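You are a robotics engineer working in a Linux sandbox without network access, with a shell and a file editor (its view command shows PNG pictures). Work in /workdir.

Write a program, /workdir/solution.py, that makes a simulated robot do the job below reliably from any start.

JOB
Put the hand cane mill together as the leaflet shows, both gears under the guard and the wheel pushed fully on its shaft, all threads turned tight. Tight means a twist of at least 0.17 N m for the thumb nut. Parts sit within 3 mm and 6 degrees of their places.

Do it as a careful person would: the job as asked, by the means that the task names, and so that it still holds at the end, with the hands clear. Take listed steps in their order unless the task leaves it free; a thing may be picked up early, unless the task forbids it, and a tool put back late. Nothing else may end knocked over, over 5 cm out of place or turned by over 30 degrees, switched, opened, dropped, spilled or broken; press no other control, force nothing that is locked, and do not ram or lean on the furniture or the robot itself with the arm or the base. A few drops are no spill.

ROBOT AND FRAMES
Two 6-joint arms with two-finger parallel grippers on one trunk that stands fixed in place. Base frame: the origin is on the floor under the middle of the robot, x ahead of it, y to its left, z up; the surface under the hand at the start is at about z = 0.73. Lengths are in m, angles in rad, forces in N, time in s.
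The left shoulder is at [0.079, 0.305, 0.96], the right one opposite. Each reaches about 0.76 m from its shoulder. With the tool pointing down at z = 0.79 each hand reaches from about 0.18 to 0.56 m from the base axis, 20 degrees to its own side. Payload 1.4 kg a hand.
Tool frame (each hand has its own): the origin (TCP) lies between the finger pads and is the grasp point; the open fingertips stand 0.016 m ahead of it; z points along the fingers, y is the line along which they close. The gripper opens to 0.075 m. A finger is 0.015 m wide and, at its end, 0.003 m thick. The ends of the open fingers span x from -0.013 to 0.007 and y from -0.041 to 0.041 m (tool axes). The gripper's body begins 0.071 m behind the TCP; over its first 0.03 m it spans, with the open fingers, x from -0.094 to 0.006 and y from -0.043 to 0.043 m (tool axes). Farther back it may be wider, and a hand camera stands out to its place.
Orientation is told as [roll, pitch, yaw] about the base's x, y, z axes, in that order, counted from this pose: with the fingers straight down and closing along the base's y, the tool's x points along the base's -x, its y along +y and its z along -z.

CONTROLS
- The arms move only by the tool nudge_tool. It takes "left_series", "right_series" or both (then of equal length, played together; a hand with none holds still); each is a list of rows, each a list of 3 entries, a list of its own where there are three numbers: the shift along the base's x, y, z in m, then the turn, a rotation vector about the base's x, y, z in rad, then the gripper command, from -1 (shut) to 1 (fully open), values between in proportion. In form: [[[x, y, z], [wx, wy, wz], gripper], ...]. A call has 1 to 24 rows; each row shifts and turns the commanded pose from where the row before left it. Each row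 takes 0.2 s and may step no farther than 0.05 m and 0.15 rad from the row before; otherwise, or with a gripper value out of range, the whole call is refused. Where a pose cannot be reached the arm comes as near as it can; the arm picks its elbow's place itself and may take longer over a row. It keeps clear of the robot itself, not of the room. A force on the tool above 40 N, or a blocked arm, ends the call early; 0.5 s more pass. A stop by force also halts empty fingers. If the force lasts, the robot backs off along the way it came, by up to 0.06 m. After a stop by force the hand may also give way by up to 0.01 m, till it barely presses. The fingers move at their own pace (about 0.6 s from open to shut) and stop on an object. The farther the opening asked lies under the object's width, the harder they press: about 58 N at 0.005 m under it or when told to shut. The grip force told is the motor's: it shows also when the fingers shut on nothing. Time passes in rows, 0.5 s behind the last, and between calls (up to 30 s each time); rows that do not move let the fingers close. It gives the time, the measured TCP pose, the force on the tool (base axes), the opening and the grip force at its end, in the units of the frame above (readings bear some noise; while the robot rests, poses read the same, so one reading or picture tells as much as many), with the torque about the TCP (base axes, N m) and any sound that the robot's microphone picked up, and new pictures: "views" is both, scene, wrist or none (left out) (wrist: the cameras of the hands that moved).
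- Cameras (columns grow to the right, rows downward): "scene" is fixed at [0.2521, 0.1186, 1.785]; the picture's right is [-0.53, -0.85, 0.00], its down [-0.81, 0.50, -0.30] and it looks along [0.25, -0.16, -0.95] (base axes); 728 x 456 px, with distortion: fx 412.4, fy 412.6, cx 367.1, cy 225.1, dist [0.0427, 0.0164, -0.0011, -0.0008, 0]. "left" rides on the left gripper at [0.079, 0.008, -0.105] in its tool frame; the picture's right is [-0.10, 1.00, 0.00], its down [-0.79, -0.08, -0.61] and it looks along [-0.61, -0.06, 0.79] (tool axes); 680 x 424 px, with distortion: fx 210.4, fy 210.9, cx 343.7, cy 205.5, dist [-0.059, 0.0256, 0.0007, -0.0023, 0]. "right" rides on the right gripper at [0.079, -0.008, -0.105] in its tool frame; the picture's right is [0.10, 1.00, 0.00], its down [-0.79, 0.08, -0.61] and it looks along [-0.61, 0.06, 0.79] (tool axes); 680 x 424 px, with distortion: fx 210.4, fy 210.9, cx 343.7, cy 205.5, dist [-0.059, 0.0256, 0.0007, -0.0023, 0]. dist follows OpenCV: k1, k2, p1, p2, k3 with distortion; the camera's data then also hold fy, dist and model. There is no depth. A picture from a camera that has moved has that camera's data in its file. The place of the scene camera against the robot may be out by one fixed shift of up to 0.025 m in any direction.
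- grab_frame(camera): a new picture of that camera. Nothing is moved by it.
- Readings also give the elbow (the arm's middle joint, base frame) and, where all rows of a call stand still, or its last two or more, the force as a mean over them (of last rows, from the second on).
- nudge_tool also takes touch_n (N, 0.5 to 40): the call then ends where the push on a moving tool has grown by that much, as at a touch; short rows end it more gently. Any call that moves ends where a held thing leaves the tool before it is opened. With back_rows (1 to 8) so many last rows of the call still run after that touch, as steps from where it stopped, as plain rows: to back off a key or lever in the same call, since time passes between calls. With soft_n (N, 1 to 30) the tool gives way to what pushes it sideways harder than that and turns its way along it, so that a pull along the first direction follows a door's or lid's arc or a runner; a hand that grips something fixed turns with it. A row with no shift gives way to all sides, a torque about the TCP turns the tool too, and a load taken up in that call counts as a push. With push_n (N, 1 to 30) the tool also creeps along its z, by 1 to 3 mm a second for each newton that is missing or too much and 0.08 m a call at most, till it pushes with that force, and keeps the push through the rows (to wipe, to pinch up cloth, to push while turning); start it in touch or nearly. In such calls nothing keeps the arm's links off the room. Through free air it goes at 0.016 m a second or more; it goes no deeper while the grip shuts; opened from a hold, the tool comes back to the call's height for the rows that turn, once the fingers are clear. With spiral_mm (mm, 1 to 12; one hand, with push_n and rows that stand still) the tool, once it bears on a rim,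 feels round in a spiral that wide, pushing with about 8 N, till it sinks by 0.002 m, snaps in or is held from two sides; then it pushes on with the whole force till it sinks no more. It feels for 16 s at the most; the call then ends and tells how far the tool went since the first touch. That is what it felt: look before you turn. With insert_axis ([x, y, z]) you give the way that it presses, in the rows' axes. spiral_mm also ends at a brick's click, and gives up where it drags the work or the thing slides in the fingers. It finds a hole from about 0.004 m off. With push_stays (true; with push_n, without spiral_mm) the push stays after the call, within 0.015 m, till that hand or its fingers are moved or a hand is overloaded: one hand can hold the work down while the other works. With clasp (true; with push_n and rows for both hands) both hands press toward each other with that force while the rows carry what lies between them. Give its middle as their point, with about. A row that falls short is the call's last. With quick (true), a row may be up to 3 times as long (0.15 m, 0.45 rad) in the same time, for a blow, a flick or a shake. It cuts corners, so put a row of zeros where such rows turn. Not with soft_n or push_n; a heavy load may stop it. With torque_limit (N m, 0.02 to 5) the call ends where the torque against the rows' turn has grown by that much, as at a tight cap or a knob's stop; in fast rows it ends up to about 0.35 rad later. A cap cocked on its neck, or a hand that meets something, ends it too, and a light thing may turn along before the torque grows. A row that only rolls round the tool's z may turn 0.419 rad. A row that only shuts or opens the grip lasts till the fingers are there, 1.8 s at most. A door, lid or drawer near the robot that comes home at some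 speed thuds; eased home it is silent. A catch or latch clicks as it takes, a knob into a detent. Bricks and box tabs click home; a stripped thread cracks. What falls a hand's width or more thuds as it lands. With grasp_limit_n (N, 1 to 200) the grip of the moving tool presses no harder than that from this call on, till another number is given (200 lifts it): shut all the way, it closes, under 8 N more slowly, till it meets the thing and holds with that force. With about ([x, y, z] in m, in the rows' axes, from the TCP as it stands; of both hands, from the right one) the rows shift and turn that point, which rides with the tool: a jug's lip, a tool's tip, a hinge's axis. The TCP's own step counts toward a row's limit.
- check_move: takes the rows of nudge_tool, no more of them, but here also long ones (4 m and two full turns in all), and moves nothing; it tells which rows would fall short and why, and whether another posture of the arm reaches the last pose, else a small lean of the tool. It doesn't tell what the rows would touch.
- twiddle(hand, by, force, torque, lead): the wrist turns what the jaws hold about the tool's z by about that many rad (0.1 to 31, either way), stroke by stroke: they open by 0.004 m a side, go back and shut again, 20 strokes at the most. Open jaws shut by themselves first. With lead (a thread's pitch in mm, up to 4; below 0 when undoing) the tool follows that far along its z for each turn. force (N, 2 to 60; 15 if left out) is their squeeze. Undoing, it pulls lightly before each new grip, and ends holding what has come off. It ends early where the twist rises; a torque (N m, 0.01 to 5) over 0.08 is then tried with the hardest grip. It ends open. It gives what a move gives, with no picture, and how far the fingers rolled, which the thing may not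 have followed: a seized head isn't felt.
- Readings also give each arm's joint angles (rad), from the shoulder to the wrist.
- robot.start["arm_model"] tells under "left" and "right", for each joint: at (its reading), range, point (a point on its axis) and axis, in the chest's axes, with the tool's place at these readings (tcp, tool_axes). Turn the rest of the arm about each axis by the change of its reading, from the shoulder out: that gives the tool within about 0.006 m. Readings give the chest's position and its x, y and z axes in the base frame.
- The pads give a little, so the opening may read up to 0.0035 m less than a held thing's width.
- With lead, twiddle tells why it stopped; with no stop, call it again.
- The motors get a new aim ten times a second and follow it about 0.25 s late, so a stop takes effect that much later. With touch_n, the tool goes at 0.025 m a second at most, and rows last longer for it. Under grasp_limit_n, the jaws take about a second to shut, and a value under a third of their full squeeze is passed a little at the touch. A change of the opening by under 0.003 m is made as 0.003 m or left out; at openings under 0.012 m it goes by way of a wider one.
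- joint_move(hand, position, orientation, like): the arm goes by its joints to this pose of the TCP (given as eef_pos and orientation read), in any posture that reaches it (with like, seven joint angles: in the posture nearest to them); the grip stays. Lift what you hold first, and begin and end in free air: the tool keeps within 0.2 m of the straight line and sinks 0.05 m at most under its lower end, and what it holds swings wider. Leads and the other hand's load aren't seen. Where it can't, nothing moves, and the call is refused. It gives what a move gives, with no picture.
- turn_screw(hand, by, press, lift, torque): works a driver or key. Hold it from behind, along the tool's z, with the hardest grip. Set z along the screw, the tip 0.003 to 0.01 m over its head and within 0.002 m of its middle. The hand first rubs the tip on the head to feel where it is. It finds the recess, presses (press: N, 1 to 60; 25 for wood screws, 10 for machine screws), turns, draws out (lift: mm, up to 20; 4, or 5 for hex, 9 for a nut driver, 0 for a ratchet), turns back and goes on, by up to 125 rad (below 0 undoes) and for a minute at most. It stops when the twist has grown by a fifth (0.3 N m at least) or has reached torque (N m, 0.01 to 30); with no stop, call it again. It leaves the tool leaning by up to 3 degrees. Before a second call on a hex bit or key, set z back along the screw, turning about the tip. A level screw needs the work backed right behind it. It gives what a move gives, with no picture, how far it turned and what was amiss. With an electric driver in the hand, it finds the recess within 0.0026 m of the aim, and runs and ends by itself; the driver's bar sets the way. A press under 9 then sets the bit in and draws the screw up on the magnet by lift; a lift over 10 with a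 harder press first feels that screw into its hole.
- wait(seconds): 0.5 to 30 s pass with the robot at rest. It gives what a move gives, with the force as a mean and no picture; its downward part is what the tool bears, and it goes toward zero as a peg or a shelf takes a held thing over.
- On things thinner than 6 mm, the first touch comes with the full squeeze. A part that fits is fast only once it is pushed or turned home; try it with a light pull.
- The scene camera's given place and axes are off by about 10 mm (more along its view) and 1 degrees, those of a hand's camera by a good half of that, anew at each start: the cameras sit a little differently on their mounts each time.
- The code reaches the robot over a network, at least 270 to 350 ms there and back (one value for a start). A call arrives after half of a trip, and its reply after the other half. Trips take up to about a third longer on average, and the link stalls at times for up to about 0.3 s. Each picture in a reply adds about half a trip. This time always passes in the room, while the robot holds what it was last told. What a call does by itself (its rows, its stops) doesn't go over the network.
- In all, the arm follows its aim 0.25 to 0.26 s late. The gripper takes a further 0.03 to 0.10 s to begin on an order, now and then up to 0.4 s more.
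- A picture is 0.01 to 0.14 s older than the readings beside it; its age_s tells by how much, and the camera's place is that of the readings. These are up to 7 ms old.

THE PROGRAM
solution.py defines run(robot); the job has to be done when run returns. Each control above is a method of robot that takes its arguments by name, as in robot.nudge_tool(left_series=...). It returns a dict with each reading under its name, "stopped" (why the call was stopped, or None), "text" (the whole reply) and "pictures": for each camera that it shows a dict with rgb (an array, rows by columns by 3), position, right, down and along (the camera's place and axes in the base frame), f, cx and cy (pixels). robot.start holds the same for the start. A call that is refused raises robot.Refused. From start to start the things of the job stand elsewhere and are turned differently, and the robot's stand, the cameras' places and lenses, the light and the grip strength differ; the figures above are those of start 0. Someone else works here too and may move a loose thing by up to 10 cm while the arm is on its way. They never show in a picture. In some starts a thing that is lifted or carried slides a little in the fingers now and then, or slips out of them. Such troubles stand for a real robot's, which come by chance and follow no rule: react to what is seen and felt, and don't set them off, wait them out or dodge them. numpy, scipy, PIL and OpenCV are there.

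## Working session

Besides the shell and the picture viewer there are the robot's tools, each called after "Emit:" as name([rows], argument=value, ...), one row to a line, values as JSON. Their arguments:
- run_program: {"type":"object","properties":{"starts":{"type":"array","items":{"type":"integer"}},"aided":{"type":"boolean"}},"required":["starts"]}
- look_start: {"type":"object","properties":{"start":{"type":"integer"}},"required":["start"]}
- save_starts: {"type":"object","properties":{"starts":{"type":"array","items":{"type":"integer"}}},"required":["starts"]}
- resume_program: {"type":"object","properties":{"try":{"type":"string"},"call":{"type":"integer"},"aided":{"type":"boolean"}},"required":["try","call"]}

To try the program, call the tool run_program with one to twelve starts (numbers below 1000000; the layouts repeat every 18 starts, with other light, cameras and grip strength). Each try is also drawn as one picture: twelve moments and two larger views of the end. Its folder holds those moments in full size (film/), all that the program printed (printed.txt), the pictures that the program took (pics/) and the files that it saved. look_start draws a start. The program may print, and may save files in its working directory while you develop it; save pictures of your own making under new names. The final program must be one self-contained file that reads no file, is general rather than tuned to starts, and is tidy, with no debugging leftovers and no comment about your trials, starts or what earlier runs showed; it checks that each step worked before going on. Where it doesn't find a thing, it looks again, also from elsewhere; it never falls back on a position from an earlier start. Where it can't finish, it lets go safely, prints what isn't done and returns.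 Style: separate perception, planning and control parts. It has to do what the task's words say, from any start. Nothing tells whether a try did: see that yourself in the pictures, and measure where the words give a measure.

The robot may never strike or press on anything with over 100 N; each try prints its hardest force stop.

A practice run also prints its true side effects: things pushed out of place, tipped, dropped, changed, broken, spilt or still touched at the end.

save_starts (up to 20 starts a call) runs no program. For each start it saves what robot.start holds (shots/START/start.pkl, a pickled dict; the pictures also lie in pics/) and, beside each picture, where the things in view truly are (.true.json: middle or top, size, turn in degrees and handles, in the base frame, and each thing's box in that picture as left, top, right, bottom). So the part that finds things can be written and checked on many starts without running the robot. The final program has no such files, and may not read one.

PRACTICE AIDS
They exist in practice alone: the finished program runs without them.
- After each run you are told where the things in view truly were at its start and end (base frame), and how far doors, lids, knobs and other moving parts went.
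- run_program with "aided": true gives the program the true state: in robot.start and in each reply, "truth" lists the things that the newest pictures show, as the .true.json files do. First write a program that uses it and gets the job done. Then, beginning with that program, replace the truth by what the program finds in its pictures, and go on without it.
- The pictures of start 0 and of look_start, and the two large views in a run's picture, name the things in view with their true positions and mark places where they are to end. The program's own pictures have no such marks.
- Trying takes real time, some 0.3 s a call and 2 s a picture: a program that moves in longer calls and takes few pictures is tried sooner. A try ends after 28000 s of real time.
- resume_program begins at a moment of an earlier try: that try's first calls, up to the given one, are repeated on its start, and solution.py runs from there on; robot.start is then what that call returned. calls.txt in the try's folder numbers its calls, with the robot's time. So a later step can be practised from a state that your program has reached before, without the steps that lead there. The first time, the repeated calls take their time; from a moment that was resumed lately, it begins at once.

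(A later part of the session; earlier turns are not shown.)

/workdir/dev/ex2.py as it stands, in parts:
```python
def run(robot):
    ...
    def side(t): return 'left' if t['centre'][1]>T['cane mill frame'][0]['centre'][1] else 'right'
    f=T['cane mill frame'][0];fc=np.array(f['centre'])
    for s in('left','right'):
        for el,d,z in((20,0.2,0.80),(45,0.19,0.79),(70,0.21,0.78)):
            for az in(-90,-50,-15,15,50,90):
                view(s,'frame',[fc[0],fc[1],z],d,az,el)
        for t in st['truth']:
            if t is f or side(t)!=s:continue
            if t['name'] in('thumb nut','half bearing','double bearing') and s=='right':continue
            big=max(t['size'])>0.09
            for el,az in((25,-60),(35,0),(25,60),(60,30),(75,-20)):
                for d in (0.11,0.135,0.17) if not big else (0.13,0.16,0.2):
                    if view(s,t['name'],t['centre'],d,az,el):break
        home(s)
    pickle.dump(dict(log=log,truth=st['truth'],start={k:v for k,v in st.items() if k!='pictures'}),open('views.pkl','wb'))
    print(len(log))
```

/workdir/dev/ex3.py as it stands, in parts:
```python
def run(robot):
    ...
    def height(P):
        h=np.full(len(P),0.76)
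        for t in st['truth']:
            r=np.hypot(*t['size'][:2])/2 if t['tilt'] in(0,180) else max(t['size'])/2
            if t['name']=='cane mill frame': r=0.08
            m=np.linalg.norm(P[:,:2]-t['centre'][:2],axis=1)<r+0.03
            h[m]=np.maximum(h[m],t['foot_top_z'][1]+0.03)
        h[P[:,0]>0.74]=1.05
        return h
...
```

View /workdir/tmp/a.png

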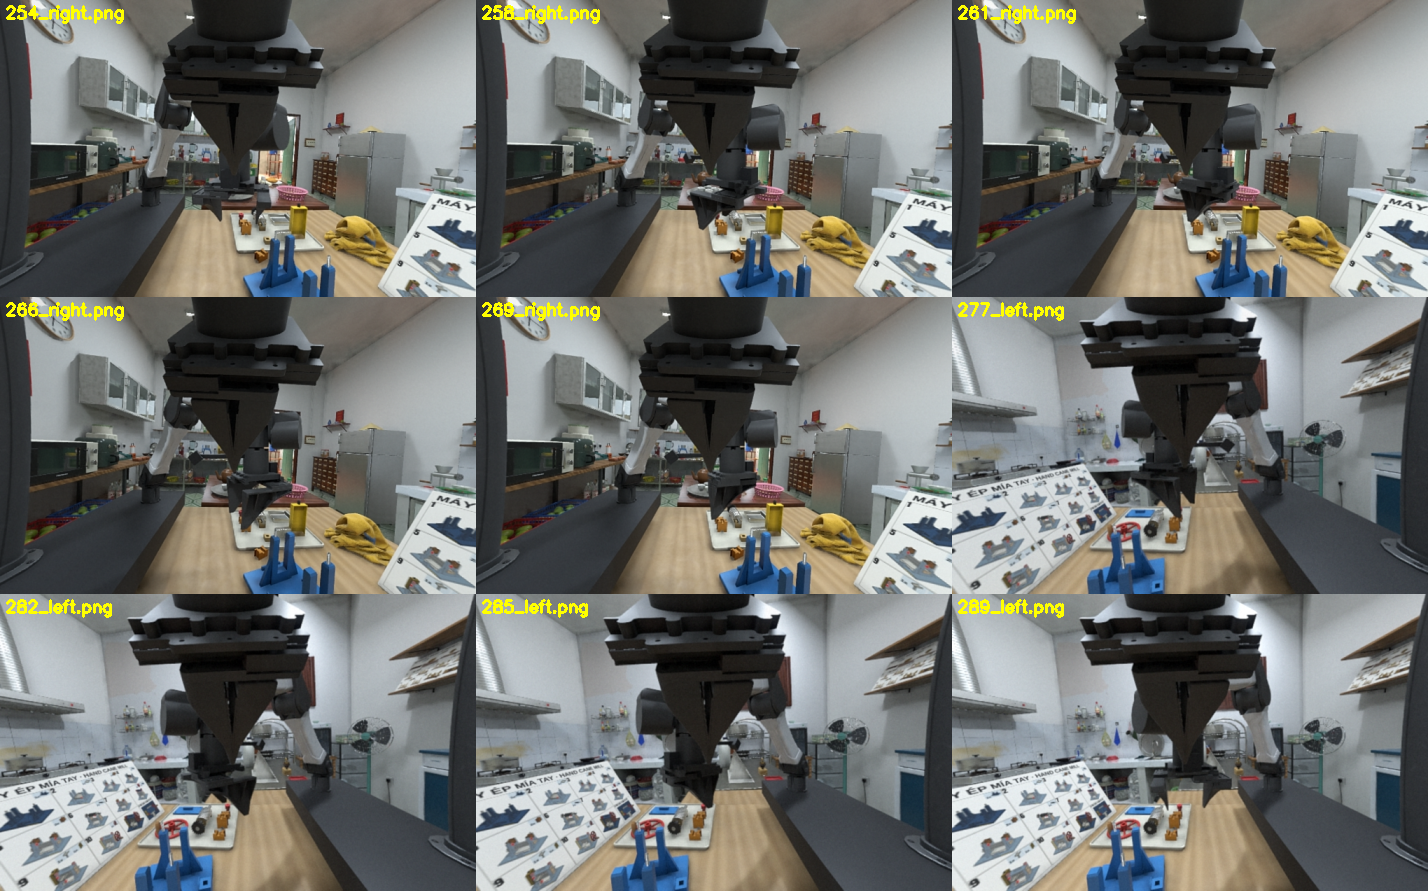

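```bash
cd /workdir; mkdir -p src; cat > src/a_geom.py <<'E'
"""Assembles the hand cane mill with two soft arms, guided by model-based vision."""
import itertools

import cv2
import numpy as np
from scipy.spatial import ConvexHull

# ======================================================================================
# Geometry
# ======================================================================================
MM = 1e-3
DEG = np.pi / 180
X, Y, Z = np.eye(3)
TOOL_DOWN = np.diag([-1.0, 1.0, -1.0])


def unit(v):
    return v / (np.linalg.norm(v, axis=-1, keepdims=True) + 1e-12)


def rot(vector):
    return cv2.Rodrigues(np.asarray(vector, float))[0]


def rotvec(R):
    """Rotation vector of a matrix, exact also for very small turns."""
    s = 0.5 * np.array([R[2, 1] - R[1, 2], R[0, 2] - R[2, 0], R[1, 0] - R[0, 1]])
    sine, cosine = np.linalg.norm(s), 0.5 * (np.trace(R) - 1)
    if cosine < -0.9:
        return cv2.Rodrigues(np.ascontiguousarray(R))[0].ravel()
    return s * (np.arctan2(sine, cosine) / sine if sine > 1e-9 else 1.0)


def orthonormal(R):
    u, _, vt = np.linalg.svd(R)
    return u @ vt


def pose(p=(0, 0, 0), R=np.eye(3)):
    T = np.eye(4)
    T[:3, :3], T[:3, 3] = R, p
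    return T


def flat_pose(x, y, z, yaw):
    return pose((x, y, z), rot(Z * yaw))


def inv(T):
    return pose(-T[:3, :3].T @ T[:3, 3], T[:3, :3].T)


def apply(T, points):
    return np.asarray(points, float) @ T[:3, :3].T + T[:3, 3]


def moved(T, step):
    """The pose shifted by step[:3] and turned about its own origin by step[3:], in outer axes."""
    return pose(T[:3, 3] + step[:3], rot(step[3:]) @ T[:3, :3])


def between(A, B):
    """The step that moves pose A to pose B."""
    return np.r_[B[:3, 3] - A[:3, 3], rotvec(B[:3, :3] @ A[:3, :3].T)]


def shifted(T, shift):
    return pose(T[:3, 3] + shift, T[:3, :3])


def heading(T):
    return np.arctan2(T[1, 0], T[0, 0])


def wrap(angle, period=2 * np.pi):
    return (angle + period / 2) % period - period / 2


def skew(v):
    return np.array([[0, -v[2], v[1]], [v[2], 0, -v[0]], [-v[1], v[0], 0]])


# Convex solids are given by their corners, in millimetres.
def box(x0, x1, y0, y1, z0, z1):
    return np.array(list(itertools.product((x0, x1), (y0, y1), (z0, z1))), float)


def block(x0, x1, y0, y1, z0, z1, bevel, drop):
    """A box whose top edges are chamfered."""
    top = box(x0 + bevel, x1 - bevel, y0 + bevel, y1 - bevel, z1, z1)[::2]
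    return np.vstack([box(x0, x1, y0, y1, z0, z1 - drop), top])


def lathe(profile, axis=2, at=(0, 0, 0), sides=24, phase=0.0, arc=None):
    """A convex body of revolution from (radius, height) pairs."""
    angles = phase + np.arange(sides) * 2 * np.pi / sides if arc is None else np.linspace(*arc, sides // 2 + 1)
    rings = [np.c_[r * np.cos(angles), r * np.sin(angles), np.full(len(angles), h)] for r, h in profile]
    return np.roll(np.vstack(rings), axis - 2, axis=1) + at


def turned(points, angle, axis=Z):
    return points @ rot(axis * angle).T


class Shape:
    """A union of painted convex solids less some cut-outs, with points sampled along its edges."""

    def __init__(self, solids, cuts=(), step=1.5):
        self.corners = [np.asarray(v, float) * MM for v, _ in solids]
        self.paints = np.array([paint for _, paint in solids])
        self.cut_corners = [np.asarray(v, float) * MM for v in cuts]
        hulls = [ConvexHull(v) for v in self.corners + self.cut_corners]
        faces = [np.unique(h.equations.round(7), axis=0) for h in hulls]
        planes = np.tile([0.0, 0.0, 0.0, -1.0], (len(faces), max(map(len, faces)), 1))
        for padded, face in zip(planes, faces):
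            padded[:len(face)] = face
        self.planes, self.cut_planes = planes[:len(solids)], planes[len(solids):]
        self.centres = np.array([(v.min(0) + v.max(0)) / 2 for v in self.corners])
        self.radii = np.array([np.linalg.norm(v - c, axis=1).max() for v, c in zip(self.corners, self.centres)])
        self.vertices = np.vstack(self.corners)
        self.middle = (self.vertices.min(0) + self.vertices.max(0)) / 2
        self.radius = np.linalg.norm(self.vertices - self.middle, axis=1).max()
        self._sample_edges(hulls, step * MM)

    def _sample_edges(self, hulls, step):
        rows, first = [], 0
        for index, hull in enumerate(hulls):
            for f, (triangle, neighbours) in enumerate(zip(hull.simplices, hull.neighbors)):
                for k, g in enumerate(neighbours):
                    na, nb = hull.equations[f, :3], hull.equations[g, :3]
                    if g > f and na @ nb < 0.9995:
                        a, b = triangle[k - 1], triangle[k - 2]
                        count = int(round(np.linalg.norm(hull.points[a] - hull.points[b]) / step + 0.3))
                        rows += [(first + a, first + b, (i + 0.5) / count, index, *na, *nb) for i in range(count)]
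            first += len(hull.points)
        rows = np.array(rows)
        every = np.vstack([h.points for h in hulls])
        ends, share, solid = rows[:, :2].astype(int), rows[:, 2:3], rows[:, 3].astype(int)
        points = every[ends[:, 0]] * (1 - share) + every[ends[:, 1]] * share
        along = unit(every[ends[:, 1]] - every[ends[:, 0]])
        na, nb = rows[:, 4:7], rows[:, 7:10]
        smooth = (na * nb).sum(1) > 0.9
        filled = np.mean([self.contains(points + 0.15 * MM * (na * np.cos(a) + np.cross(along, na) * np.sin(a)))
                          for a in (np.arange(24) + 0.5) * np.pi / 12], axis=0)
        crease = (abs(filled - 0.5) > 0.05) & (filled > 0.02) & (filled < 0.98)
        keep = np.where(smooth, (filled < 0.52) & (filled > 0.3) & (solid < len(self.corners)), crease)
        self.points, self.along, self.smooth = points[keep], along[keep], smooth[keep]
        self.normals = np.stack([na[keep], nb[keep]], axis=1)
        self.ends, self.share, self.step = ends[keep], share[keep], step
        self.point_paints = self.paints[np.where(solid < len(self.corners), solid, 0)][keep]

    def contains(self, points):
        inside = np.zeros(len(points), bool)
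        for planes, centre, radius in zip(self.planes, self.centres, self.radii):
            near = np.flatnonzero(((points - centre) ** 2).sum(1) <= radius ** 2)
            inside[near] |= (points[near] @ planes[:, :3].T + planes[:, 3]).max(1) < 0
        for planes in self.cut_planes:
            inside &= (points @ planes[:, :3].T + planes[:, 3]).max(1) > 0
        return inside

    def distance(self, points, limit=0.05):
        """A lower bound of each point's distance from the solids, negative inside, at most limit."""
        result = np.full(len(points), limit)
        near = np.flatnonzero(np.linalg.norm(points - self.middle, axis=1) < self.radius + limit)
        if len(near):
            gap = np.linalg.norm(points[near, None] - self.centres, axis=2) - self.radii
            i, j = np.nonzero(gap < limit)
            planes = self.planes[j]
            depth = (np.einsum('nkd,nd->nk', planes[..., :3], points[near[i]]) + planes[..., 3]).max(1)
            np.minimum.at(result, near[i], np.maximum(depth, gap[i, j]))
        return result

    def cast(self, origin, rays, shrink=0.0):
        """Distance along each unit ray to the first solid (inf for none), and that solid's paint."""
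        reach, paint = np.full(len(rays), np.inf), np.zeros(len(rays), int)
        to = self.middle - origin
        near = np.flatnonzero(to @ to - np.maximum(rays @ to, 0) ** 2 < self.radius ** 2)
        to = self.centres - origin
        i, j = np.nonzero((to ** 2).sum(1) - np.maximum(rays[near] @ to.T, 0) ** 2 < self.radii ** 2)
        if len(i):
            i = near[i]
            height = (self.planes[..., :3] @ origin + self.planes[..., 3] + shrink)[j]
            rate = (self.planes[j, :, :3] @ rays[i, :, None])[..., 0] + 1e-12
            t = -height / rate
            enter = np.where(rate < 0, t, 0).max(1)
            hit = np.flatnonzero(enter < np.where(rate > 0, t, np.inf).min(1))
            hit = hit[np.argsort(-enter[hit])]
            reach[i[hit]], paint[i[hit]] = enter[hit], self.paints[j[hit]]
        return reach, paint

E
cat > dev/models.py <<'E'
NONE,BLUE,BRASS,RED,YELLOW,BLACK,STEEL,WOOD,TRAY,GRIP=range(10)
class P(dict):
    __getattr__=dict.__getitem__
def m_frame(p):
    s=[box(-p.bx,p.bx,-p.by,p.by,0,p.bz)]
    for a in (0,np.pi):
        o=[block(p.px-p.pt,p.px+p.pt,p.py0,p.py1,p.bz,p.pz,p.pb,p.pd),block(p.px-p.pt,p.px+p.pt,-p.py1,-p.py0,p.bz,p.pz,p.pb,p.pd),
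           box(p.px-p.pt,p.px+p.pt,-p.py0,p.py0,p.bz,p.sill)]
        for k in(1,-1): o.append(np.array([[p.px+d,k*y,z] for d in(-p.gt,p.gt) for y,z in((p.py1,p.bz),(p.gy,p.bz),(p.py1,p.gz))]))
        o.append(box(-p.rx,p.rx,p.ry0,p.ry1,p.bz,p.rz))
        s+=[turned(v,a) for v in o]
    s.append(box(-p.sx,p.sx,p.sy-p.sx,p.sy+p.sx,p.bz,p.sz))
    s.append(block(p.kx0,p.kx1,-p.ky,p.ky,p.bz,p.kz,p.kb,p.kd))
    s.append(box(p.lx0,p.lx1,-p.ly,p.ly,p.bz,p.lz))
    s=[(v,BLUE) for v in s]
    for k in(1,-1): s.append((lathe([(p.tr,p.pz),(p.tr,p.tz)],at=(k*p.px,k*p.ty,0),sides=16),STEEL))
    return s,[box(-p.sh,p.sh,p.sy-p.sh,p.sy+p.sh,p.bz,p.sz)]
def m_bearing(p,h,both):
    s=[box(-p.ci,p.ci,-p.cy,p.cy,-h/2,h/2),box(p.ci,p.co,-p.fy,p.fy,-h/2,h/2),box(-p.co,-p.ci,-p.fy,p.fy,-h/2,h/2)]
    c=lathe([(p.r,-p.co),(p.r,p.co)],axis=0,at=(0,0,h/2),arc=(np.pi,2*np.pi))
    return [(v,BRASS) for v in s],[c]+([turned(c,np.pi,X)] if both else [])
def m_half(p): return m_bearing(p,p.hh,False)
def m_double(p): return m_bearing(p,p.dh,True)
def m_roller(p,long):
    s=[(lathe([(p.r,-p.l),(p.r,p.l)],axis=0,sides=32),STEEL),(lathe([(p.gr,p.g0),(p.gr,p.g1)],axis=0,sides=32),BLACK),
       (lathe([(p.sr,p.g1),(p.sr,-p.l)],axis=0),STEEL),(lathe([(p.sr,p.l),(p.sr,p.h0 if long else p.s1)],axis=0),STEEL)]
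    if long: s.append((lathe([(p.hr,p.h0),(p.hr,p.h1-p.hd),(p.hr-p.hb,p.h1)],axis=0,sides=6,phase=p.ph*DEG),STEEL))
    return s,[]
def m_short(p): return m_roller(p,False)
def m_long(p): return m_roller(p,True)
def m_plate(p):
    return [(box(-p.x,p.x,-p.y,p.y,0,p.t),BLUE),(box(-p.rx,p.rx,-p.ry,p.ry,p.t,p.rz),BLUE)],[lathe([(p.hr,0),(p.hr,p.t)],at=(k*p.hx,k*p.hy,0),sides=16) for k in(1,-1)]
def m_nut(p):
    return [(lathe([(p.r0,0),(p.r0,p.z0)]),RED),(lathe([(p.r1,p.z0),(p.r1,p.z1)]),RED)],[lathe([(p.hr,0),(p.hr,p.z1)],sides=16)]
def m_guard(p):
    s=[box(-p.x,-p.x+p.t,-p.y,p.y,0,p.z),box(-p.x+p.t,p.x,-p.y,-p.y+p.t,0,p.z),box(-p.x+p.t,p.x,p.y-p.t,p.y,0,p.z),box(-p.x+p.t,p.x,-p.y+p.t,p.y-p.t,p.z-p.t,p.z)]
    return [(v,YELLOW) for v in s]+[(lathe([(p.kr,p.z),(p.kr,p.kz)],at=(p.kx,0,0)),BLACK)],[]
def m_chute(p):
    s=[box(-p.l,p.l,-p.l,p.l,0,p.z0),box(-p.x,p.x,p.y0,p.y1,p.z0,p.z1),box(-p.x,-p.x+p.t,p.y0,p.y1,p.z1,p.z2),box(p.x-p.t,p.x,p.y0,p.y1,p.z1,p.z2)]
    return [(v,STEEL) for v in s],[]
def rounded(x,y,r,z0,z1):
    a=np.linspace(0,np.pi/2,5);q=np.c_[x-r+r*np.cos(a),y-r+r*np.sin(a)]
    return np.array([[i*u,j*v,z] for u,v in q for i in(1,-1) for j in(1,-1) for z in(z0,z1)])
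def m_pan(p):
    return [(rounded(p.x,p.y,p.r,0,p.z),STEEL)],[rounded(p.x-p.t,p.y-p.t,p.r-p.t,p.t,p.z)]
def m_wheel(p):
    s=[];n=36;b=np.arange(16)*np.pi/8
    c=np.c_[p.R+p.r*np.cos(b),0*b,p.z+p.r*np.sin(b)]
    for i in range(n): s.append((np.vstack([turned(c,i*2*np.pi/n),turned(c,(i+1)*2*np.pi/n)]),RED))
    for i in range(6): s.append((turned(lathe([(p.sr,p.hr-2),(p.sr,p.R)],axis=0,at=(0,0,p.z),sides=16),(i*60+p.sa)*DEG),RED))
    s.append((lathe([(p.hr,0),(p.hr,p.hz)]),RED))
    s.append((turned(lathe([(p.g0,p.gz0),(p.g1,p.gz1),(p.g2,p.gz2)],at=(p.gR,0,0)),p.ga*DEG),WOOD))
    return s,[lathe([(p.xr,0),(p.xr,p.hz)],sides=6,phase=p.xa*DEG)]
def m_tray(p):
    s=[box(-p.x,p.x,-p.y,p.y,0,p.t)]
    for k in(1,-1):
        s+=[box(k*p.x,k*(p.x-p.w),-p.y,p.y,p.t,p.z),box(-p.x+p.w,p.x-p.w,k*p.y,k*(p.y-p.w),p.t,p.z)]
    return [(v,TRAY) for v in s],[]
PARAMS=dict(
 frame=P(bx=100,by=85,bz=12,px=52,pt=8,py0=15.5,py1=33,pz=135,pb=2,pd=4,sill=38,gt=4,gy=65,gz=75,rx=30,ry0=51,ry1=54,rz=17,sx=13,sy=-68,sz=30,sh=5.5,kx0=-82,kx1=-66,ky=28,kz=24,kb=1.5,kd=3,lx0=-91,lx1=-87,ly=28,lz=20,tr=3,tz=159,ty=24),
 bearing=P(ci=8.5,co=11.5,cy=15,fy=20,r=6.3,hh=24,dh=46),
 roller=P(r=22,l=38,gr=24,g0=-79,g1=-70,sr=6,s1=69,h0=68,h1=96,hd=2,hb=1.5,hr=6,ph=0),
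 plate=P(x=63,y=33,t=7,rx=22,ry=6,rz=23,hr=4,hx=52,hy=24),
 nut=P(r0=8,z0=10,r1=12.3,z1=27,hr=3),
 guard=P(x=11,y=31,t=2.5,z=130,kr=6,kz=144,kx=0),
 chute=P(l=5,z0=60,z1=63,z2=78,x=18,y0=-31,y1=31,t=2),
 pan=P(x=42.5,y=50,z=20,r=6,t=1.5),
 wheel=P(R=55,r=5,z=5,sr=3,sa=0,hr=12,hz=22,g0=4,gz0=10,g1=7,gz1=40,g2=5,gz2=58,gR=55,ga=0,xr=6.5,xa=0),
 tray=P(x=155,y=150,t=6,w=6,z=12))
MODELS=dict(frame=(m_frame,'frame'),half=(m_half,'bearing'),double=(m_double,'bearing'),short=(m_short,'roller'),long=(m_long,'roller'),plate=(m_plate,'plate'),nut=(m_nut,'nut'),guard=(m_guard,'guard'),chute=(m_chute,'chute'),pan=(m_pan,'pan'),wheel=(m_wheel,'wheel'),tray=(m_tray,'tray'))
E
cat > src/c_vision.py <<'E'

# ======================================================================================
# Perception: pictures and the fitting of models to them
# ======================================================================================
def ramp(value, low, high):
    return np.clip((value - low) / (high - low), 0, 1)


class Picture:
    """A picture with its lens, its colour gradients and each paint's likelihood for every pixel."""

    def __init__(self, data, balance=(1, 1, 1)):
        self.focal = np.array([data['f'], data['fy']], float)
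        self.centre = np.array([data['cx'], data['cy']], float)
        self.dist = np.asarray(data['dist'], float)
        self.given = pose(data['position'], orthonormal(np.c_[data['right'], data['down'], data['along']]))
        self.rgb = np.asarray(data['rgb'])
        self.height, self.width = self.rgb.shape[:2]
        self.field = 1.02 * np.hypot(self.width, self.height) / 2 / self.focal[0]
        image = cv2.GaussianBlur(self.rgb.astype(np.float32) / 255, (0, 0), 0.6)
        self.slope_x = cv2.Scharr(image, -1, 1, 0, scale=1 / 32)
        self.slope_y = cv2.Scharr(image, -1, 0, 1, scale=1 / 32)
        self.level = cv2.blur(image.max(2), (5, 5)) + 0.15
        self.paints = self._paint_likelihoods(image * np.float32(balance))

    @staticmethod
    def _paint_likelihoods(image):
        hue, saturation, value = cv2.split(cv2.cvtColor(image, cv2.COLOR_RGB2HSV))

        def tone(middle, full, none, grey, strong):
            return ramp(abs((hue - middle + 180) % 360 - 180), none, full) * ramp(saturation, grey, strong)

        lit = ramp(value, 0.04, 0.10)
        return {BLUE: tone(212, 15, 30, 0.12, 0.28) * lit,
                BRASS: tone(32, 9, 15, 0.48, 0.62) * lit,
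                RED: tone(356, 12, 22, 0.35, 0.5) * lit,
                YELLOW: tone(52, 7, 13, 0.4, 0.58) * lit,
                BLACK: ramp(value, 0.42, 0.25) * ramp(saturation * value, 0.12, 0.06)}

    def project(self, points):
        """Pixels of points in the camera's frame."""
        xy = points[..., :2] / np.maximum(points[..., 2:], 1e-4)
        k1, k2, p1, p2, k3 = self.dist
        x, y = xy[..., 0], xy[..., 1]
        r2 = x * x + y * y
        gain = 1 + r2 * (k1 + r2 * (k2 + r2 * k3))
        bent = np.stack([x * gain + 2 * p1 * x * y + p2 * (r2 + 2 * x * x),
                         y * gain + 2 * p2 * x * y + p1 * (r2 + 2 * y * y)], axis=-1)
        return bent * self.focal + self.centre

    def rays(self, pixels):
        """Unit rays in the camera's frame."""
        K = np.array([[self.focal[0], 0, self.centre[0]], [0, self.focal[1], self.centre[1]], [0, 0, 1]])
        xy = cv2.undistortPoints(np.asarray(pixels, float).reshape(-1, 1, 2), K, self.dist)[:, 0]
        return unit(np.c_[xy, np.ones(len(xy))])

    def shows(self, points, border=3):
        pixels = self.project(points)
        return ((points[..., 2] > 0.02) & (np.hypot(points[..., 0], points[..., 1]) < self.field * points[..., 2])
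                & (pixels > border).all(-1) & (pixels < [self.width - 1 - border, self.height - 1 - border]).all(-1))

    @staticmethod
    def sample(image, pixels):
        pixels = pixels.astype(np.float32)
        return cv2.remap(image, pixels[..., 0], pixels[..., 1], cv2.INTER_LINEAR, borderMode=cv2.BORDER_REPLICATE)


def first_hits(scene, rays, shrink=0.0):
    """Distance and paint of what each camera ray meets; scene lists (shape, pose in the camera's frame)."""
    reach, paint = np.full(len(rays), np.inf), np.zeros(len(rays), int)
    for shape, T in scene:
        r, p = shape.cast(-T[:3, :3].T @ T[:3, 3], rays @ T[:3, :3], shrink)
        paint, reach = np.where(r < reach, p, paint), np.minimum(r, reach)
    return reach, paint


class Outline:
    """The visible edge points of one model in a picture, with the picture's edges near each of them."""

    def __init__(self, picture, shape, T, scene, window, spacing=3.0, most=500):
        self.picture, self.shape, self.window = picture, shape, int(window)
        points = apply(T, shape.points)
        facing = np.einsum('nkd,nd->nk', shape.normals, points @ T[:3, :3])
        index = np.flatnonzero(picture.shows(points) & (~shape.smooth | (facing[:, 0] * facing[:, 1] < 0)))
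        points = points[index]
        pixels = picture.project(points)
        tangent = picture.project(points + shape.along[index] @ T[:3, :3].T * 1e-4) - pixels
        length = np.linalg.norm(tangent, axis=1) * shape.step / 1e-4
        spacing = max(spacing, length.sum() / (2 * most))
        keep = np.diff(np.floor(np.cumsum(np.minimum(length, spacing)) / spacing + 1e-6), prepend=0) > 0
        self.whole = int(keep.sum())
        keep[keep] = (first_hits(scene, unit(points[keep]), 0.25 * MM)[0]
                      > np.linalg.norm(points[keep], axis=1) - 0.3 * MM)
        self.index, self.pixels, self.spacing = index[keep], pixels[keep], spacing
        self.points = shape.points[self.index]
        self.normal = unit(tangent[keep]) @ np.array([[0, 1.0], [-1.0, 0]])
        self.count = len(self.index)
        if self.count:
            self._search(scene)

    def _search(self, scene):
        picture, normal = self.picture, self.normal
        offsets = np.arange(-self.window - 3, self.window + 4, dtype=float)
        line = self.pixels[:, None] + offsets[:, None] * normal[:, None]
        gx, gy = picture.sample(picture.slope_x, line), picture.sample(picture.slope_y, line)
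        nx, ny = normal[:, None, :1], normal[:, None, 1:]
        across = np.linalg.norm(gx * nx + gy * ny, axis=2)
        lengthwise = np.linalg.norm(gx * ny - gy * nx, axis=2)
        strength = np.maximum(across - 1.2 * lengthwise, 0) / picture.sample(picture.level, line)
        before, here, after = across[:, 2:-4], across[:, 3:-3], across[:, 4:-2]
        strength = strength[:, 3:-3] ** 2
        weight = strength / (strength + 0.035 ** 2) * ((here > before) & (here >= after))
        self.own = self.shape.point_paints[self.index]
        self.sides = [first_hits(scene, picture.rays(self.pixels + k * 1.5 * normal))[1] for k in (-1, 1)]
        self.rim = (self.sides[0] == self.own) != (self.sides[1] == self.own)
        for paint in set(self.own) & set(picture.paints):
            rows = self.own == paint
            likely = picture.sample(picture.paints[paint], line[rows])
            for side, seen in zip(self.sides, (likely[:, 1:-5], likely[:, 5:-1])):
                weight[rows] *= np.where((side[rows] == paint)[:, None], 0.15 + 0.85 * seen, 1 - 0.8 * seen)
        place = offsets[3:-3] + np.clip(0.5 * (after - before) / (2 * here - before - after + 1e-9), -0.5, 0.5)
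        best = np.argsort(-weight, axis=1)[:, :min(8, 2 + self.window // 2)]
        self.found, self.weight = np.take_along_axis(place, best, 1), np.take_along_axis(weight, best, 1)

    def linearise(self, points):
        """Offsets along the normals of the points (camera's frame), and their gradients by those points."""
        pixels = self.picture.project(points[:, None] + np.vstack([np.zeros(3), np.eye(3) * 1e-5]))
        offset = ((pixels - self.pixels[:, None]) * self.normal[:, None]).sum(2)
        return offset[:, 0], (offset[:, 1:] - offset[:, :1]) / 1e-5

    def match(self, offset, sigma):
        """For each point, how far the picture's edge lies beyond the offset, and the confidence in that."""
        gap = self.found - offset[:, None]
        share = self.weight * np.exp(-0.5 * (gap / sigma) ** 2)
        total = share.sum(1)
        return (share * gap).sum(1) / (total + 1e-9), total / (total + 0.15)

    def table(self, sigma):
        """Log likelihood of each point's offset, in half pixels from -window."""
        grid = np.arange(-2 * self.window, 2 * self.window + 1, dtype=np.float32) / 2
        bumps = self.weight[..., None] * np.exp(-0.5 * ((self.found[..., None] - grid) / sigma) ** 2)
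        table = np.log1p(bumps.max(1) / 0.2).astype(np.float32)
        table[:, [0, -1]] = 0
        return table


def search_step(outlines, offsets, gradients, covariance, rng, tries=500):
    """The parameter step, drawn from a Gaussian, that lays the outlines best on the picture's edges."""
    offset, gradient = np.concatenate(offsets), np.vstack(gradients)
    window = outlines[0].window
    values, vectors = np.linalg.eigh(covariance)
    root = (vectors * np.sqrt(np.maximum(values, 0)))[:, values > 1e-12]
    gradient = (gradient @ root).astype(np.float32)
    size = root.shape[1]
    mean, spread = np.zeros(size), np.eye(size) * 1.3
    rows = np.arange(len(offset)) * (4 * window + 1)
    for _ in range(8):
        sigma = max(0.9, 0.4 * np.sqrt(((gradient @ spread) ** 2).sum(1).mean()))
        table = np.vstack([o.table(sigma) for o in outlines]).ravel()
        steps = mean + rng.standard_normal((tries, size)) @ spread.T
        steps[0] = mean
        at = np.clip(2 * (steps.astype(np.float32) @ gradient.T + offset + window) + 0.5, 0, 4 * window)
        score = table[at.astype(int) + rows].sum(1) - 1.5 * (steps ** 2).sum(1)
        elite = steps[np.argsort(-score)[:tries // 16]]
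        mean = elite.mean(0)
        spread = np.linalg.cholesky(0.85 * np.atleast_2d(np.cov(elite.T)) + 0.1 * spread @ spread.T)
        if sigma <= 0.9:
            break
    return root @ mean

E
cat > dev/lib.py <<'E'
import pickle,json,glob,time,sys,os
from scipy.spatial.transform import Rotation as Rot
exec(open('/workdir/src/a_geom.py').read());exec(open('/workdir/dev/models.py').read());exec(open('/workdir/src/c_vision.py').read())
np.set_printoptions(precision=2,suppress=True,linewidth=170)
if os.path.exists('/workdir/dev/params.json'):
    for k,v in json.load(open('/workdir/dev/params.json')).items():
        for a,b in v.items():
            if k in PARAMS and a in PARAMS[k]: PARAMS[k][a]=b
def build(k): f,g=MODELS[k];return Shape(*f(PARAMS[g]))
KIND={'cane mill frame':'frame','juice pan':'pan','half bearing':'half','double bearing':'double','short roller':'short','long roller':'long','gear guard':'guard','mill top plate':'plate','hand wheel':'wheel','feed chute':'chute','thumb nut':'nut'}
def from_truth(truth):
    out=[]
    for t in truth:
        k=KIND[t['name']];c=np.array(t['centre']);yaw=t['yaw']*DEG;z=t['foot_top_z'][0]
        if k in('half','double'): T=pose(c,rot(Z*yaw)@rot(X*t['tilt']*DEG))
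        elif k in('short','long'):
            T=flat_pose(*c,yaw+np.pi/2);p=PARAMS['roller'];T=T@pose([-(p.g0+(p.s1 if k=='short' else p.h1))/2*MM,0,0])
        elif k=='chute':
            if t['tilt']>10: continue
            T=flat_pose(c[0],c[1],0.736,yaw)
        else: T=flat_pose(c[0],c[1],z,yaw)
        out.append([k,T])
    return out
def draw(pic,scene,s=2,which=None,roi=None,gamma=0.75):
    im=(255*(pic.rgb[...,::-1]/255.)**gamma).astype(np.uint8)
    flip=pic.width==680
    if flip: im=im[::-1,::-1]
    x0,y0,x1,y1=roi or (0,0,pic.width,pic.height)
    im=cv2.resize(np.ascontiguousarray(im[y0:y1,x0:x1]),None,fx=s,fy=s,interpolation=cv2.INTER_CUBIC)
    for i,(sh,T) in enumerate(scene):
        if which is not None and i not in which: continue
        o=Outline(pic,sh,T,scene,3,spacing=1.0,most=5000)
        if not o.count: continue
        g,c=o.match(np.zeros(o.count),0.8)
        for u,cc in zip(o.pixels,c):
            if flip:u=np.array([679,423])-u
            u=(u-[x0,y0]+0.5)*s-0.5
            cv2.circle(im,(int(u[0]*16),int(u[1]*16)),14 if s>2.5 else 10,(0,255,0) if cc>0.5 else (255,0,255),-1,cv2.LINE_AA,4)
    return im
def grid(ims,cols,out):
    H=max(i.shape[0] for i in ims);W=max(i.shape[1] for i in ims)
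    ims=[cv2.copyMakeBorder(i,0,H-i.shape[0],0,W-i.shape[1],0) for i in ims]
    while len(ims)%cols: ims.append(np.zeros_like(ims[0]))
    cv2.imwrite(out,np.vstack([np.hstack(ims[i:i+cols]) for i in range(0,len(ims),cols)]))
def loadpic(f):
    d=json.load(open(f.replace('.png','.json')));d['rgb']=cv2.imread(f)[...,::-1].copy();return d
def cam_grad(C,pc,g):
    "gradient of offsets by camera step (world axes)"
    gw=g@C[:3,:3].T;return -np.c_[gw,np.cross(pc@C[:3,:3].T,gw)]
def obj_grad(C,T,pl,g):
    gw=g@C[:3,:3].T;return np.c_[gw,np.cross(pl@T[:3,:3].T,gw)]
def fit_cam(pic,C,bodies,blockers,sig=(0.008,3*DEG),kinds=None,wins=(30,12,5),rng=np.random.default_rng(0)):
    cov=np.diag([sig[0]]*3+[sig[1]]*3)**2;C0=C
    for w in wins:
        scene=[(sh,inv(C)@T) for k,sh,T in bodies]
        os_=[(Outline(pic,sh,T,scene+blockers,w,spacing=4,most=250),T) for (k,_,_),(sh,T) in zip(bodies,scene) if kinds is None or k in kinds]
        os_=[(o,T) for o,T in os_ if o.count>5]
        if not os_: return C,0,0
        L=[o.linearise(apply(T,o.points)) for o,T in os_];G=[cam_grad(C,apply(T,o.points),l[1]) for (o,T),l in zip(os_,L)]
        x=search_step([o for o,_ in os_],[l[0] for l in L],G,cov*(w/wins[0])**2,rng) if w>5 else np.zeros(6)
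        GG=np.vstack(G)
        for sg in(2,1.5,1,1):
            M=[o.match(l[0]+g@x,sg) for (o,_),l,g in zip(os_,L,G)];r=np.concatenate([m[0] for m in M]);c=np.concatenate([m[1] for m in M])
            x=x+np.linalg.solve(GG.T@(GG*c[:,None])+np.linalg.inv(cov),GG.T@(c*r)-np.linalg.inv(cov)@(between(C0,C)+x))
        C=moved(C,x)
    return C,c.mean(),len(c)
E
cat > tmp/t.py <<'E'
exec(open('dev/lib.py').read())
t=time.time();S={k:build(k) for k in MODELS};print(time.time()-t,{k:len(s.points) for k,s in S.items()})
D=pickle.load(open('runs/005_start7/views.pkl','rb'))
B=[(k,S[k],T) for k,T in from_truth(D['truth'])]
ims=[]
for i in (1,5,9,13):
    pic=Picture(D['log'][i]['pic']);t=time.time()
    C,c,n=fit_cam(pic,pic.given,B,[],kinds=('frame','half','double','guard','plate'));d=between(pic.given,C);print(i,c,n,d[:3]/MM,d[3:]/DEG,time.time()-t)
    ims.append(draw(pic,[(sh,inv(C)@T) for k,sh,T in B],1.1))
grid(ims,2,'tmp/a.png')
E
python3 tmp/t.py
```

```text
1.3679161071777344 {'frame': 5578, 'half': 426, 'double': 644, 'short': 3336, 'long': 3498, 'plate': 792, 'nut': 680, 'guard': 1332, 'chute': 740, 'pan': 1240, 'wheel': 7636, 'tray': 3240}
1 0.5542455893787678 695 [ 2.1  -2.68 -1.62] [ 2.54  0.29 -0.34] 0.19551539421081543
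5 0.517635165868007 436 [-1.77 -0.55 -0.21] [1.53 0.69 0.08] 0.15387320518493652
9 0.606522228929177 841 [ 4.54 -2.35 -1.54] [ 2.39  0.6  -0.54] 0.22153592109680176
13 0.5697407548876018 645 [ 5.02 -3.22 -3.09] [ 1.96  0.93 -0.37] 0.18716931343078613
```

View /workdir/tmp/a.png

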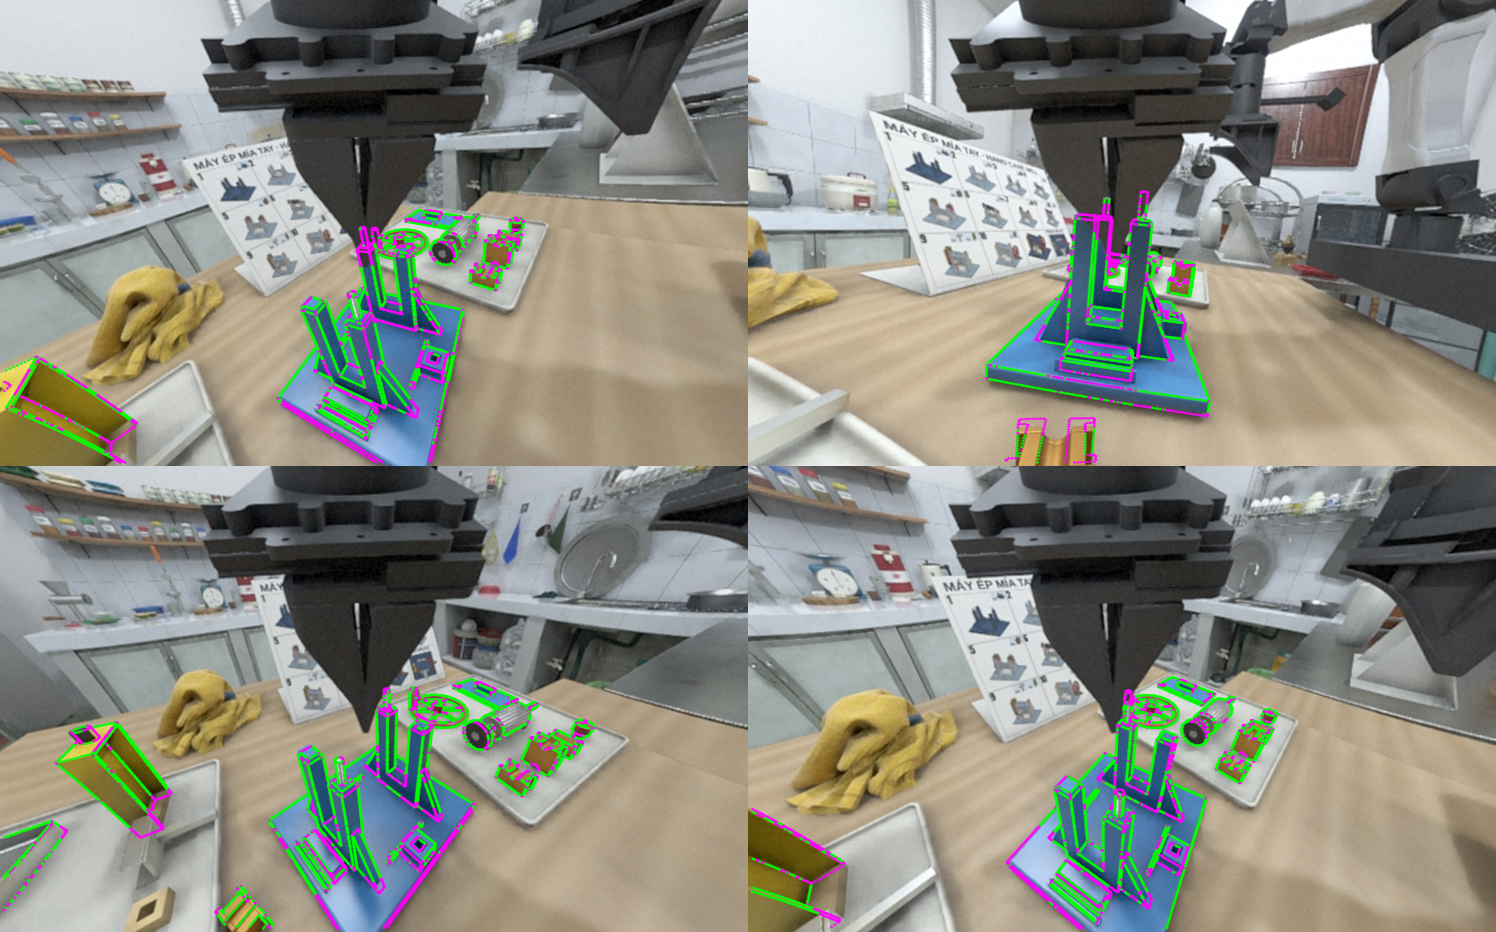

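```bash
cd /workdir; cat > tmp/cams.py <<'E'
exec(open('dev/lib.py').read())
S={k:build(k) for k in MODELS}
t16=pickle.load(open('runs/004_start16/views.pkl','rb'))['truth']
sets=[]
for run in('005_start7','005_start12','004_start16'):
    D=pickle.load(open(f'runs/{run}/views.pkl','rb'))
    sets.append(dict(name=run,truth=D['truth'],views=[dict(side=l['side'],pic=l['pic'],read=l['read'],cmd=l.get('cmd'),tag=l.get('tag','')) for l in D['log'] if l.get('tag')!='hand']))
ex=lambda r:[dict(side=f.split('_')[-1][:-4],pic=loadpic(f),read=None,file=f) for f in sorted(glob.glob(f'runs/{r}/pics/*t.png'))[2:]]
sets[2]['views']+=ex('003_start16')[5:];sets[1]['views']+=ex('004_start12')
for s in sets:
    s['bodies']=from_truth(s['truth']);B=[(k,S[k],T) for k,T in s['bodies']]
    for i,v in enumerate(s['views']):
        pic=Picture(v['pic']);best=None
        for t in range(2):
            C,c,n=fit_cam(pic,pic.given,B,[],sig=(0.006,2.5*DEG),kinds=('frame','half','double','guard','plate','nut'),wins=(36,14,5))
            if best is None or c>best[1]:best=(C,c,n)
            if c>0.5:break
        v['C'],v['c'],v['n']=best
    print(s['name'],[(round(v['c'],2),v['n']) for v in s['views'] if v['c']<0.4 or v['n']<100],len(s['views']))
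pickle.dump(sets,open('tmp/sets.pkl','wb'))
E
time python3 tmp/cams.py | sed 's/np.float64//g'
cat > dev/ba.py <<'E'
exec(open('dev/lib.py').read())
import scipy.sparse as sp, scipy.sparse.linalg as spl
sets=pickle.load(open('tmp/sets.pkl','rb'))
FIX={('frame','bx'),('frame','by')}
def allv(k,p):
    s,c=MODELS[k][0](p);return np.vstack([np.asarray(v,float) for v,_ in s]+list(c))*MM
def run(win,sig,iters=3,only=None):
    S={k:build(k) for k in MODELS}
    names=[(g,a) for g in PARAMS for a in PARAMS[g] if (g,a) not in FIX and (only is None or g in only)];col={n:i for i,n in enumerate(names)}
    dS={}
    for k,(f,g) in MODELS.items():
        v0=allv(k,PARAMS[g]);ds=[];cs=[]
        for a in PARAMS[g]:
            if (g,a) not in col: continue
            p=P(PARAMS[g]);p[a]+=0.01;d=(allv(k,p)-v0)/0.01;sh=S[k]
            ds.append(d[sh.ends[:,0]]*(1-sh.share)+d[sh.ends[:,1]]*sh.share);cs.append(col[g,a])
        dS[k]=(np.array(ds).reshape(len(ds),len(S[k].points),3),np.array(cs,int))
    n=len(names);prior=[1/3.**2]*n;pres=[0]*n;blocks=[]
    for s in sets:
        s['col']=[]
        if 'orig' not in s or len(s['orig'])!=len(s['bodies']): s['orig']=[T for k,T in s['bodies']]
        for (k,T),T0 in zip(s['bodies'],s['orig']):
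            s['col'].append(n);n+=6
            sg=[.4*MM,.4*MM,.2*MM,.05*DEG,.05*DEG,.4*DEG]
            if k=='frame': sg[2]=0.01*MM
            if k in('short','long','chute','guard','wheel'): sg=[1.5*MM,1.5*MM,.3*MM,.5*DEG,.2*DEG,.5*DEG]
            if k in('short','long'): sg[2]=.5*MM;sg[4]=10*DEG
            if k=='chute': sg[3]=sg[4]=3*DEG
            if 'tray' in k: sg=[10*MM,10*MM,.01*MM,.01*DEG,.01*DEG,2*DEG]
            prior+=list(1/np.array(sg)**2);pres+=list(between(T0,T))
        for v in s['views']:
            if v['c']<0.33 or v['n']<60: continue
            v['col']=n;n+=6;prior+=[1/.01**2]*3+[1/(3*DEG)**2]*3;pres+=[0]*6
            pic=Picture(v['pic']);C=v['C'];scene=[(S[k],inv(C)@T) for k,T in s['bodies']]
            for (k,T),c0,(sh,Tc) in zip(s['bodies'],s['col'],scene):
                if np.linalg.norm(apply(Tc,sh.middle))>(0.45 if sh.radius>0.1 else 0.3): continue
                o=Outline(pic,sh,Tc,scene,win,spacing=3,most=700)
                if o.count<10: continue
                pc=apply(Tc,o.points);off,g=o.linearise(pc)
                J=np.c_[cam_grad(C,pc,g),obj_grad(C,T,o.points,g),np.einsum('pnd,nd->np',dS[k][0][:,o.index],g@Tc[:3,:3])]
                o.picture=None
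                blocks.append((o,off,J,np.r_[v['col']+np.arange(6),c0+np.arange(6),dS[k][1]],v,k))
    prior=np.array(prior);pres=np.array(pres);x=np.zeros(n)
    for sg in np.geomspace(sig,max(0.7,sig/2.5),iters):
        H=np.diag(prior);b=-prior*(pres+x);stat={}
        for o,off,J,cols,v,k in blocks:
            r,c=o.match(off+J@x[cols],sg);w=c/max(sg,1)**2*0.5
            H[np.ix_(cols,cols)]+=J.T@(J*w[:,None]);b[cols]+=J.T@(w*r);stat.setdefault(k,[]).append(c)
        x+=1.5*np.linalg.solve(H,b)
    for (g,a),i in col.items(): PARAMS[g][a]=round(float(PARAMS[g][a]+x[i]),2)
    for s in sets:
        for b_,c0 in zip(s['bodies'],s['col']): b_[1]=moved(b_[1],x[c0:c0+6])
        for v in s['views']:
            if 'col' in v: c0=v.pop('col');v['C']=moved(v['C'],x[c0:c0+6])
    print({k:round(float(np.concatenate(c).mean()),2) for k,c in stat.items()})
def save():
    json.dump(PARAMS,open('dev/params.json','w'));pickle.dump(sets,open('tmp/sets.pkl','wb'))
def show(*gs):
    for g in gs or PARAMS: print(g,' '.join(f'{a}={b}' for a,b in PARAMS[g].items()))
def best_views(kind,n=4,size=500,out='tmp/a.png',cols=3,skip=0,over=True):
    S={k:build(k) for k in MODELS};c=[]
    for si,s in enumerate(sets):
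        for vi,v in enumerate(s['views']):
            if v['c']<0.33: continue
            for bi,(k,T) in enumerate(s['bodies']):
                if k!=kind:continue
                pc=apply(inv(v['C'])@T,S[k].vertices)
                if pc[:,2].min()<0.03: continue
                u=np.array([680,424])-(pc[:,:2]/pc[:,2:]*210+[343,205])
                ok=((u>0)&(u<[680,424])).all(1)&~((abs(u[:,0]-340)<100)&(u[:,1]<230))
                if ok.mean()>0.9: c.append((np.linalg.norm(pc.mean(0)),si,vi,bi,u.min(0),u.max(0)))
    c.sort(key=lambda a:a[0]);ims=[]
    for d,si,vi,bi,a,b in c[skip:skip+n]:
        s=sets[si];v=s['views'][vi];w=min(424,int((b-a).max()+16));m=np.clip(((a+b)/2-w/2).astype(int),0,[680-w,424-w])
        ims.append(draw(Picture(v['pic']),[(S[k],inv(v['C'])@T) for k,T in s['bodies']],size/w,[bi] if over else [],(m[0],m[1],m[0]+w,m[1]+w)))
    if out: grid(ims,cols,out)
    return ims
E
cat > tmp/t.py <<'E'
exec(open('dev/ba.py').read())
for w,s in((10,4),(8,3),(6,2),(4,1.3)): run(w,s,6)
show();save();best_views('frame',6,500)
E
time python3 tmp/t.py
```

```text
005_start7 [((0.28), 740), ((0.39), 736), ((0.33), 857), ((0.39), 788)] 82
005_start12 [((0.34), 841), ((0.36), 615), ((0.32), 553), ((0.27), 595), ((0.38), 595), ((0.37), 510), ((0.36), 617), ((0.38), 561), (0, 0), ((0.4), 701), ((0.29), 747), ((0.3), 943), ((0.66), 76)] 131
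004_start16 [((0.35), 581), ((0.38), 1035), ((0.38), 225), ((0.37), 779), ((0.39), 670)] 64
{'frame': 0.68, 'double': 0.64, 'half': 0.64, 'short': 0.63, 'nut': 0.78, 'long': 0.67, 'wheel': 0.73, 'plate': 0.74, 'pan': 0.72, 'guard': 0.6, 'chute': 0.62}
{'frame': 0.68, 'double': 0.62, 'half': 0.63, 'short': 0.6, 'nut': 0.76, 'long': 0.66, 'wheel': 0.74, 'plate': 0.74, 'pan': 0.7, 'guard': 0.57, 'chute': 0.58}
{'frame': 0.64, 'double': 0.58, 'half': 0.6, 'short': 0.53, 'nut': 0.73, 'long': 0.6, 'wheel': 0.7, 'plate': 0.72, 'guard': 0.54, 'chute': 0.51}
{'frame': 0.62, 'double': 0.56, 'half': 0.58, 'short': 0.51, 'nut': 0.72, 'long': 0.6, 'wheel': 0.69, 'plate': 0.71, 'guard': 0.52, 'chute': 0.43}
frame bx=100 by=85 bz=10.48 px=53.48 pt=7.97 py0=15.54 py1=33.29 pz=133.02 pb=1.27 pd=4.42 sill=37.31 gt=4.03 gy=60.42 gz=80.7 rx=30.5 ry0=54.64 ry1=54.62 rz=9.74 sx=12.17 sy=-71.48 sz=28.83 sh=5.25 kx0=-84.32 kx1=-61.95 ky=27.49 kz=20.79 kb=-0.19 kd=0.73 lx0=-94.63 lx1=-91.27 ly=31.31 lz=21.21 tr=0.1 tz=156.01 ty=24.35
bearing ci=8.4 co=11.23 cy=14.8 fy=19.75 r=7.52 hh=23.32 dh=45.25
roller r=22.49 l=39.83 gr=24.37 g0=-77.02 g1=-68.01 sr=6.88 s1=67.39 h0=67.45 h1=94.13 hd=3.01 hb=1.94 hr=6.91 ph=10.86
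plate x=62.67 y=32.75 t=7.83 rx=23.26 ry=5.41 rz=22.05 hr=3.71 hx=52.64 hy=23.94
nut r0=7.72 z0=11.16 r1=12.28 z1=26.29 hr=3.05
guard x=10.93 y=30.67 t=3.07 z=128.02 kr=5.71 kz=142.49 kx=-2.37
chute l=6.39 z0=58.86 z1=58.8 z2=75.56 x=17.17 y0=-32.82 y1=30.15 t=0.01
pan x=41.13 y=49.58 z=19.75 r=6.36 t=-0.01
wheel R=55.59 r=5.77 z=5.26 sr=3.95 sa=-0.09 hr=12.39 hz=23.28 g0=7.53 gz0=10.01 g1=9.0 gz1=49.34 g2=6.04 gz2=56.89 gR=51.77 ga=-0.29 xr=7.01 xa=0.17
tray x=155.0 y=150.0 t=6.0 w=6.0 z=12.0
real	1m9.804s
user	2m7.665s
sys	0m1.356s

real	1m23.758s
user	1m30.912s
sys	0m1.508s
```

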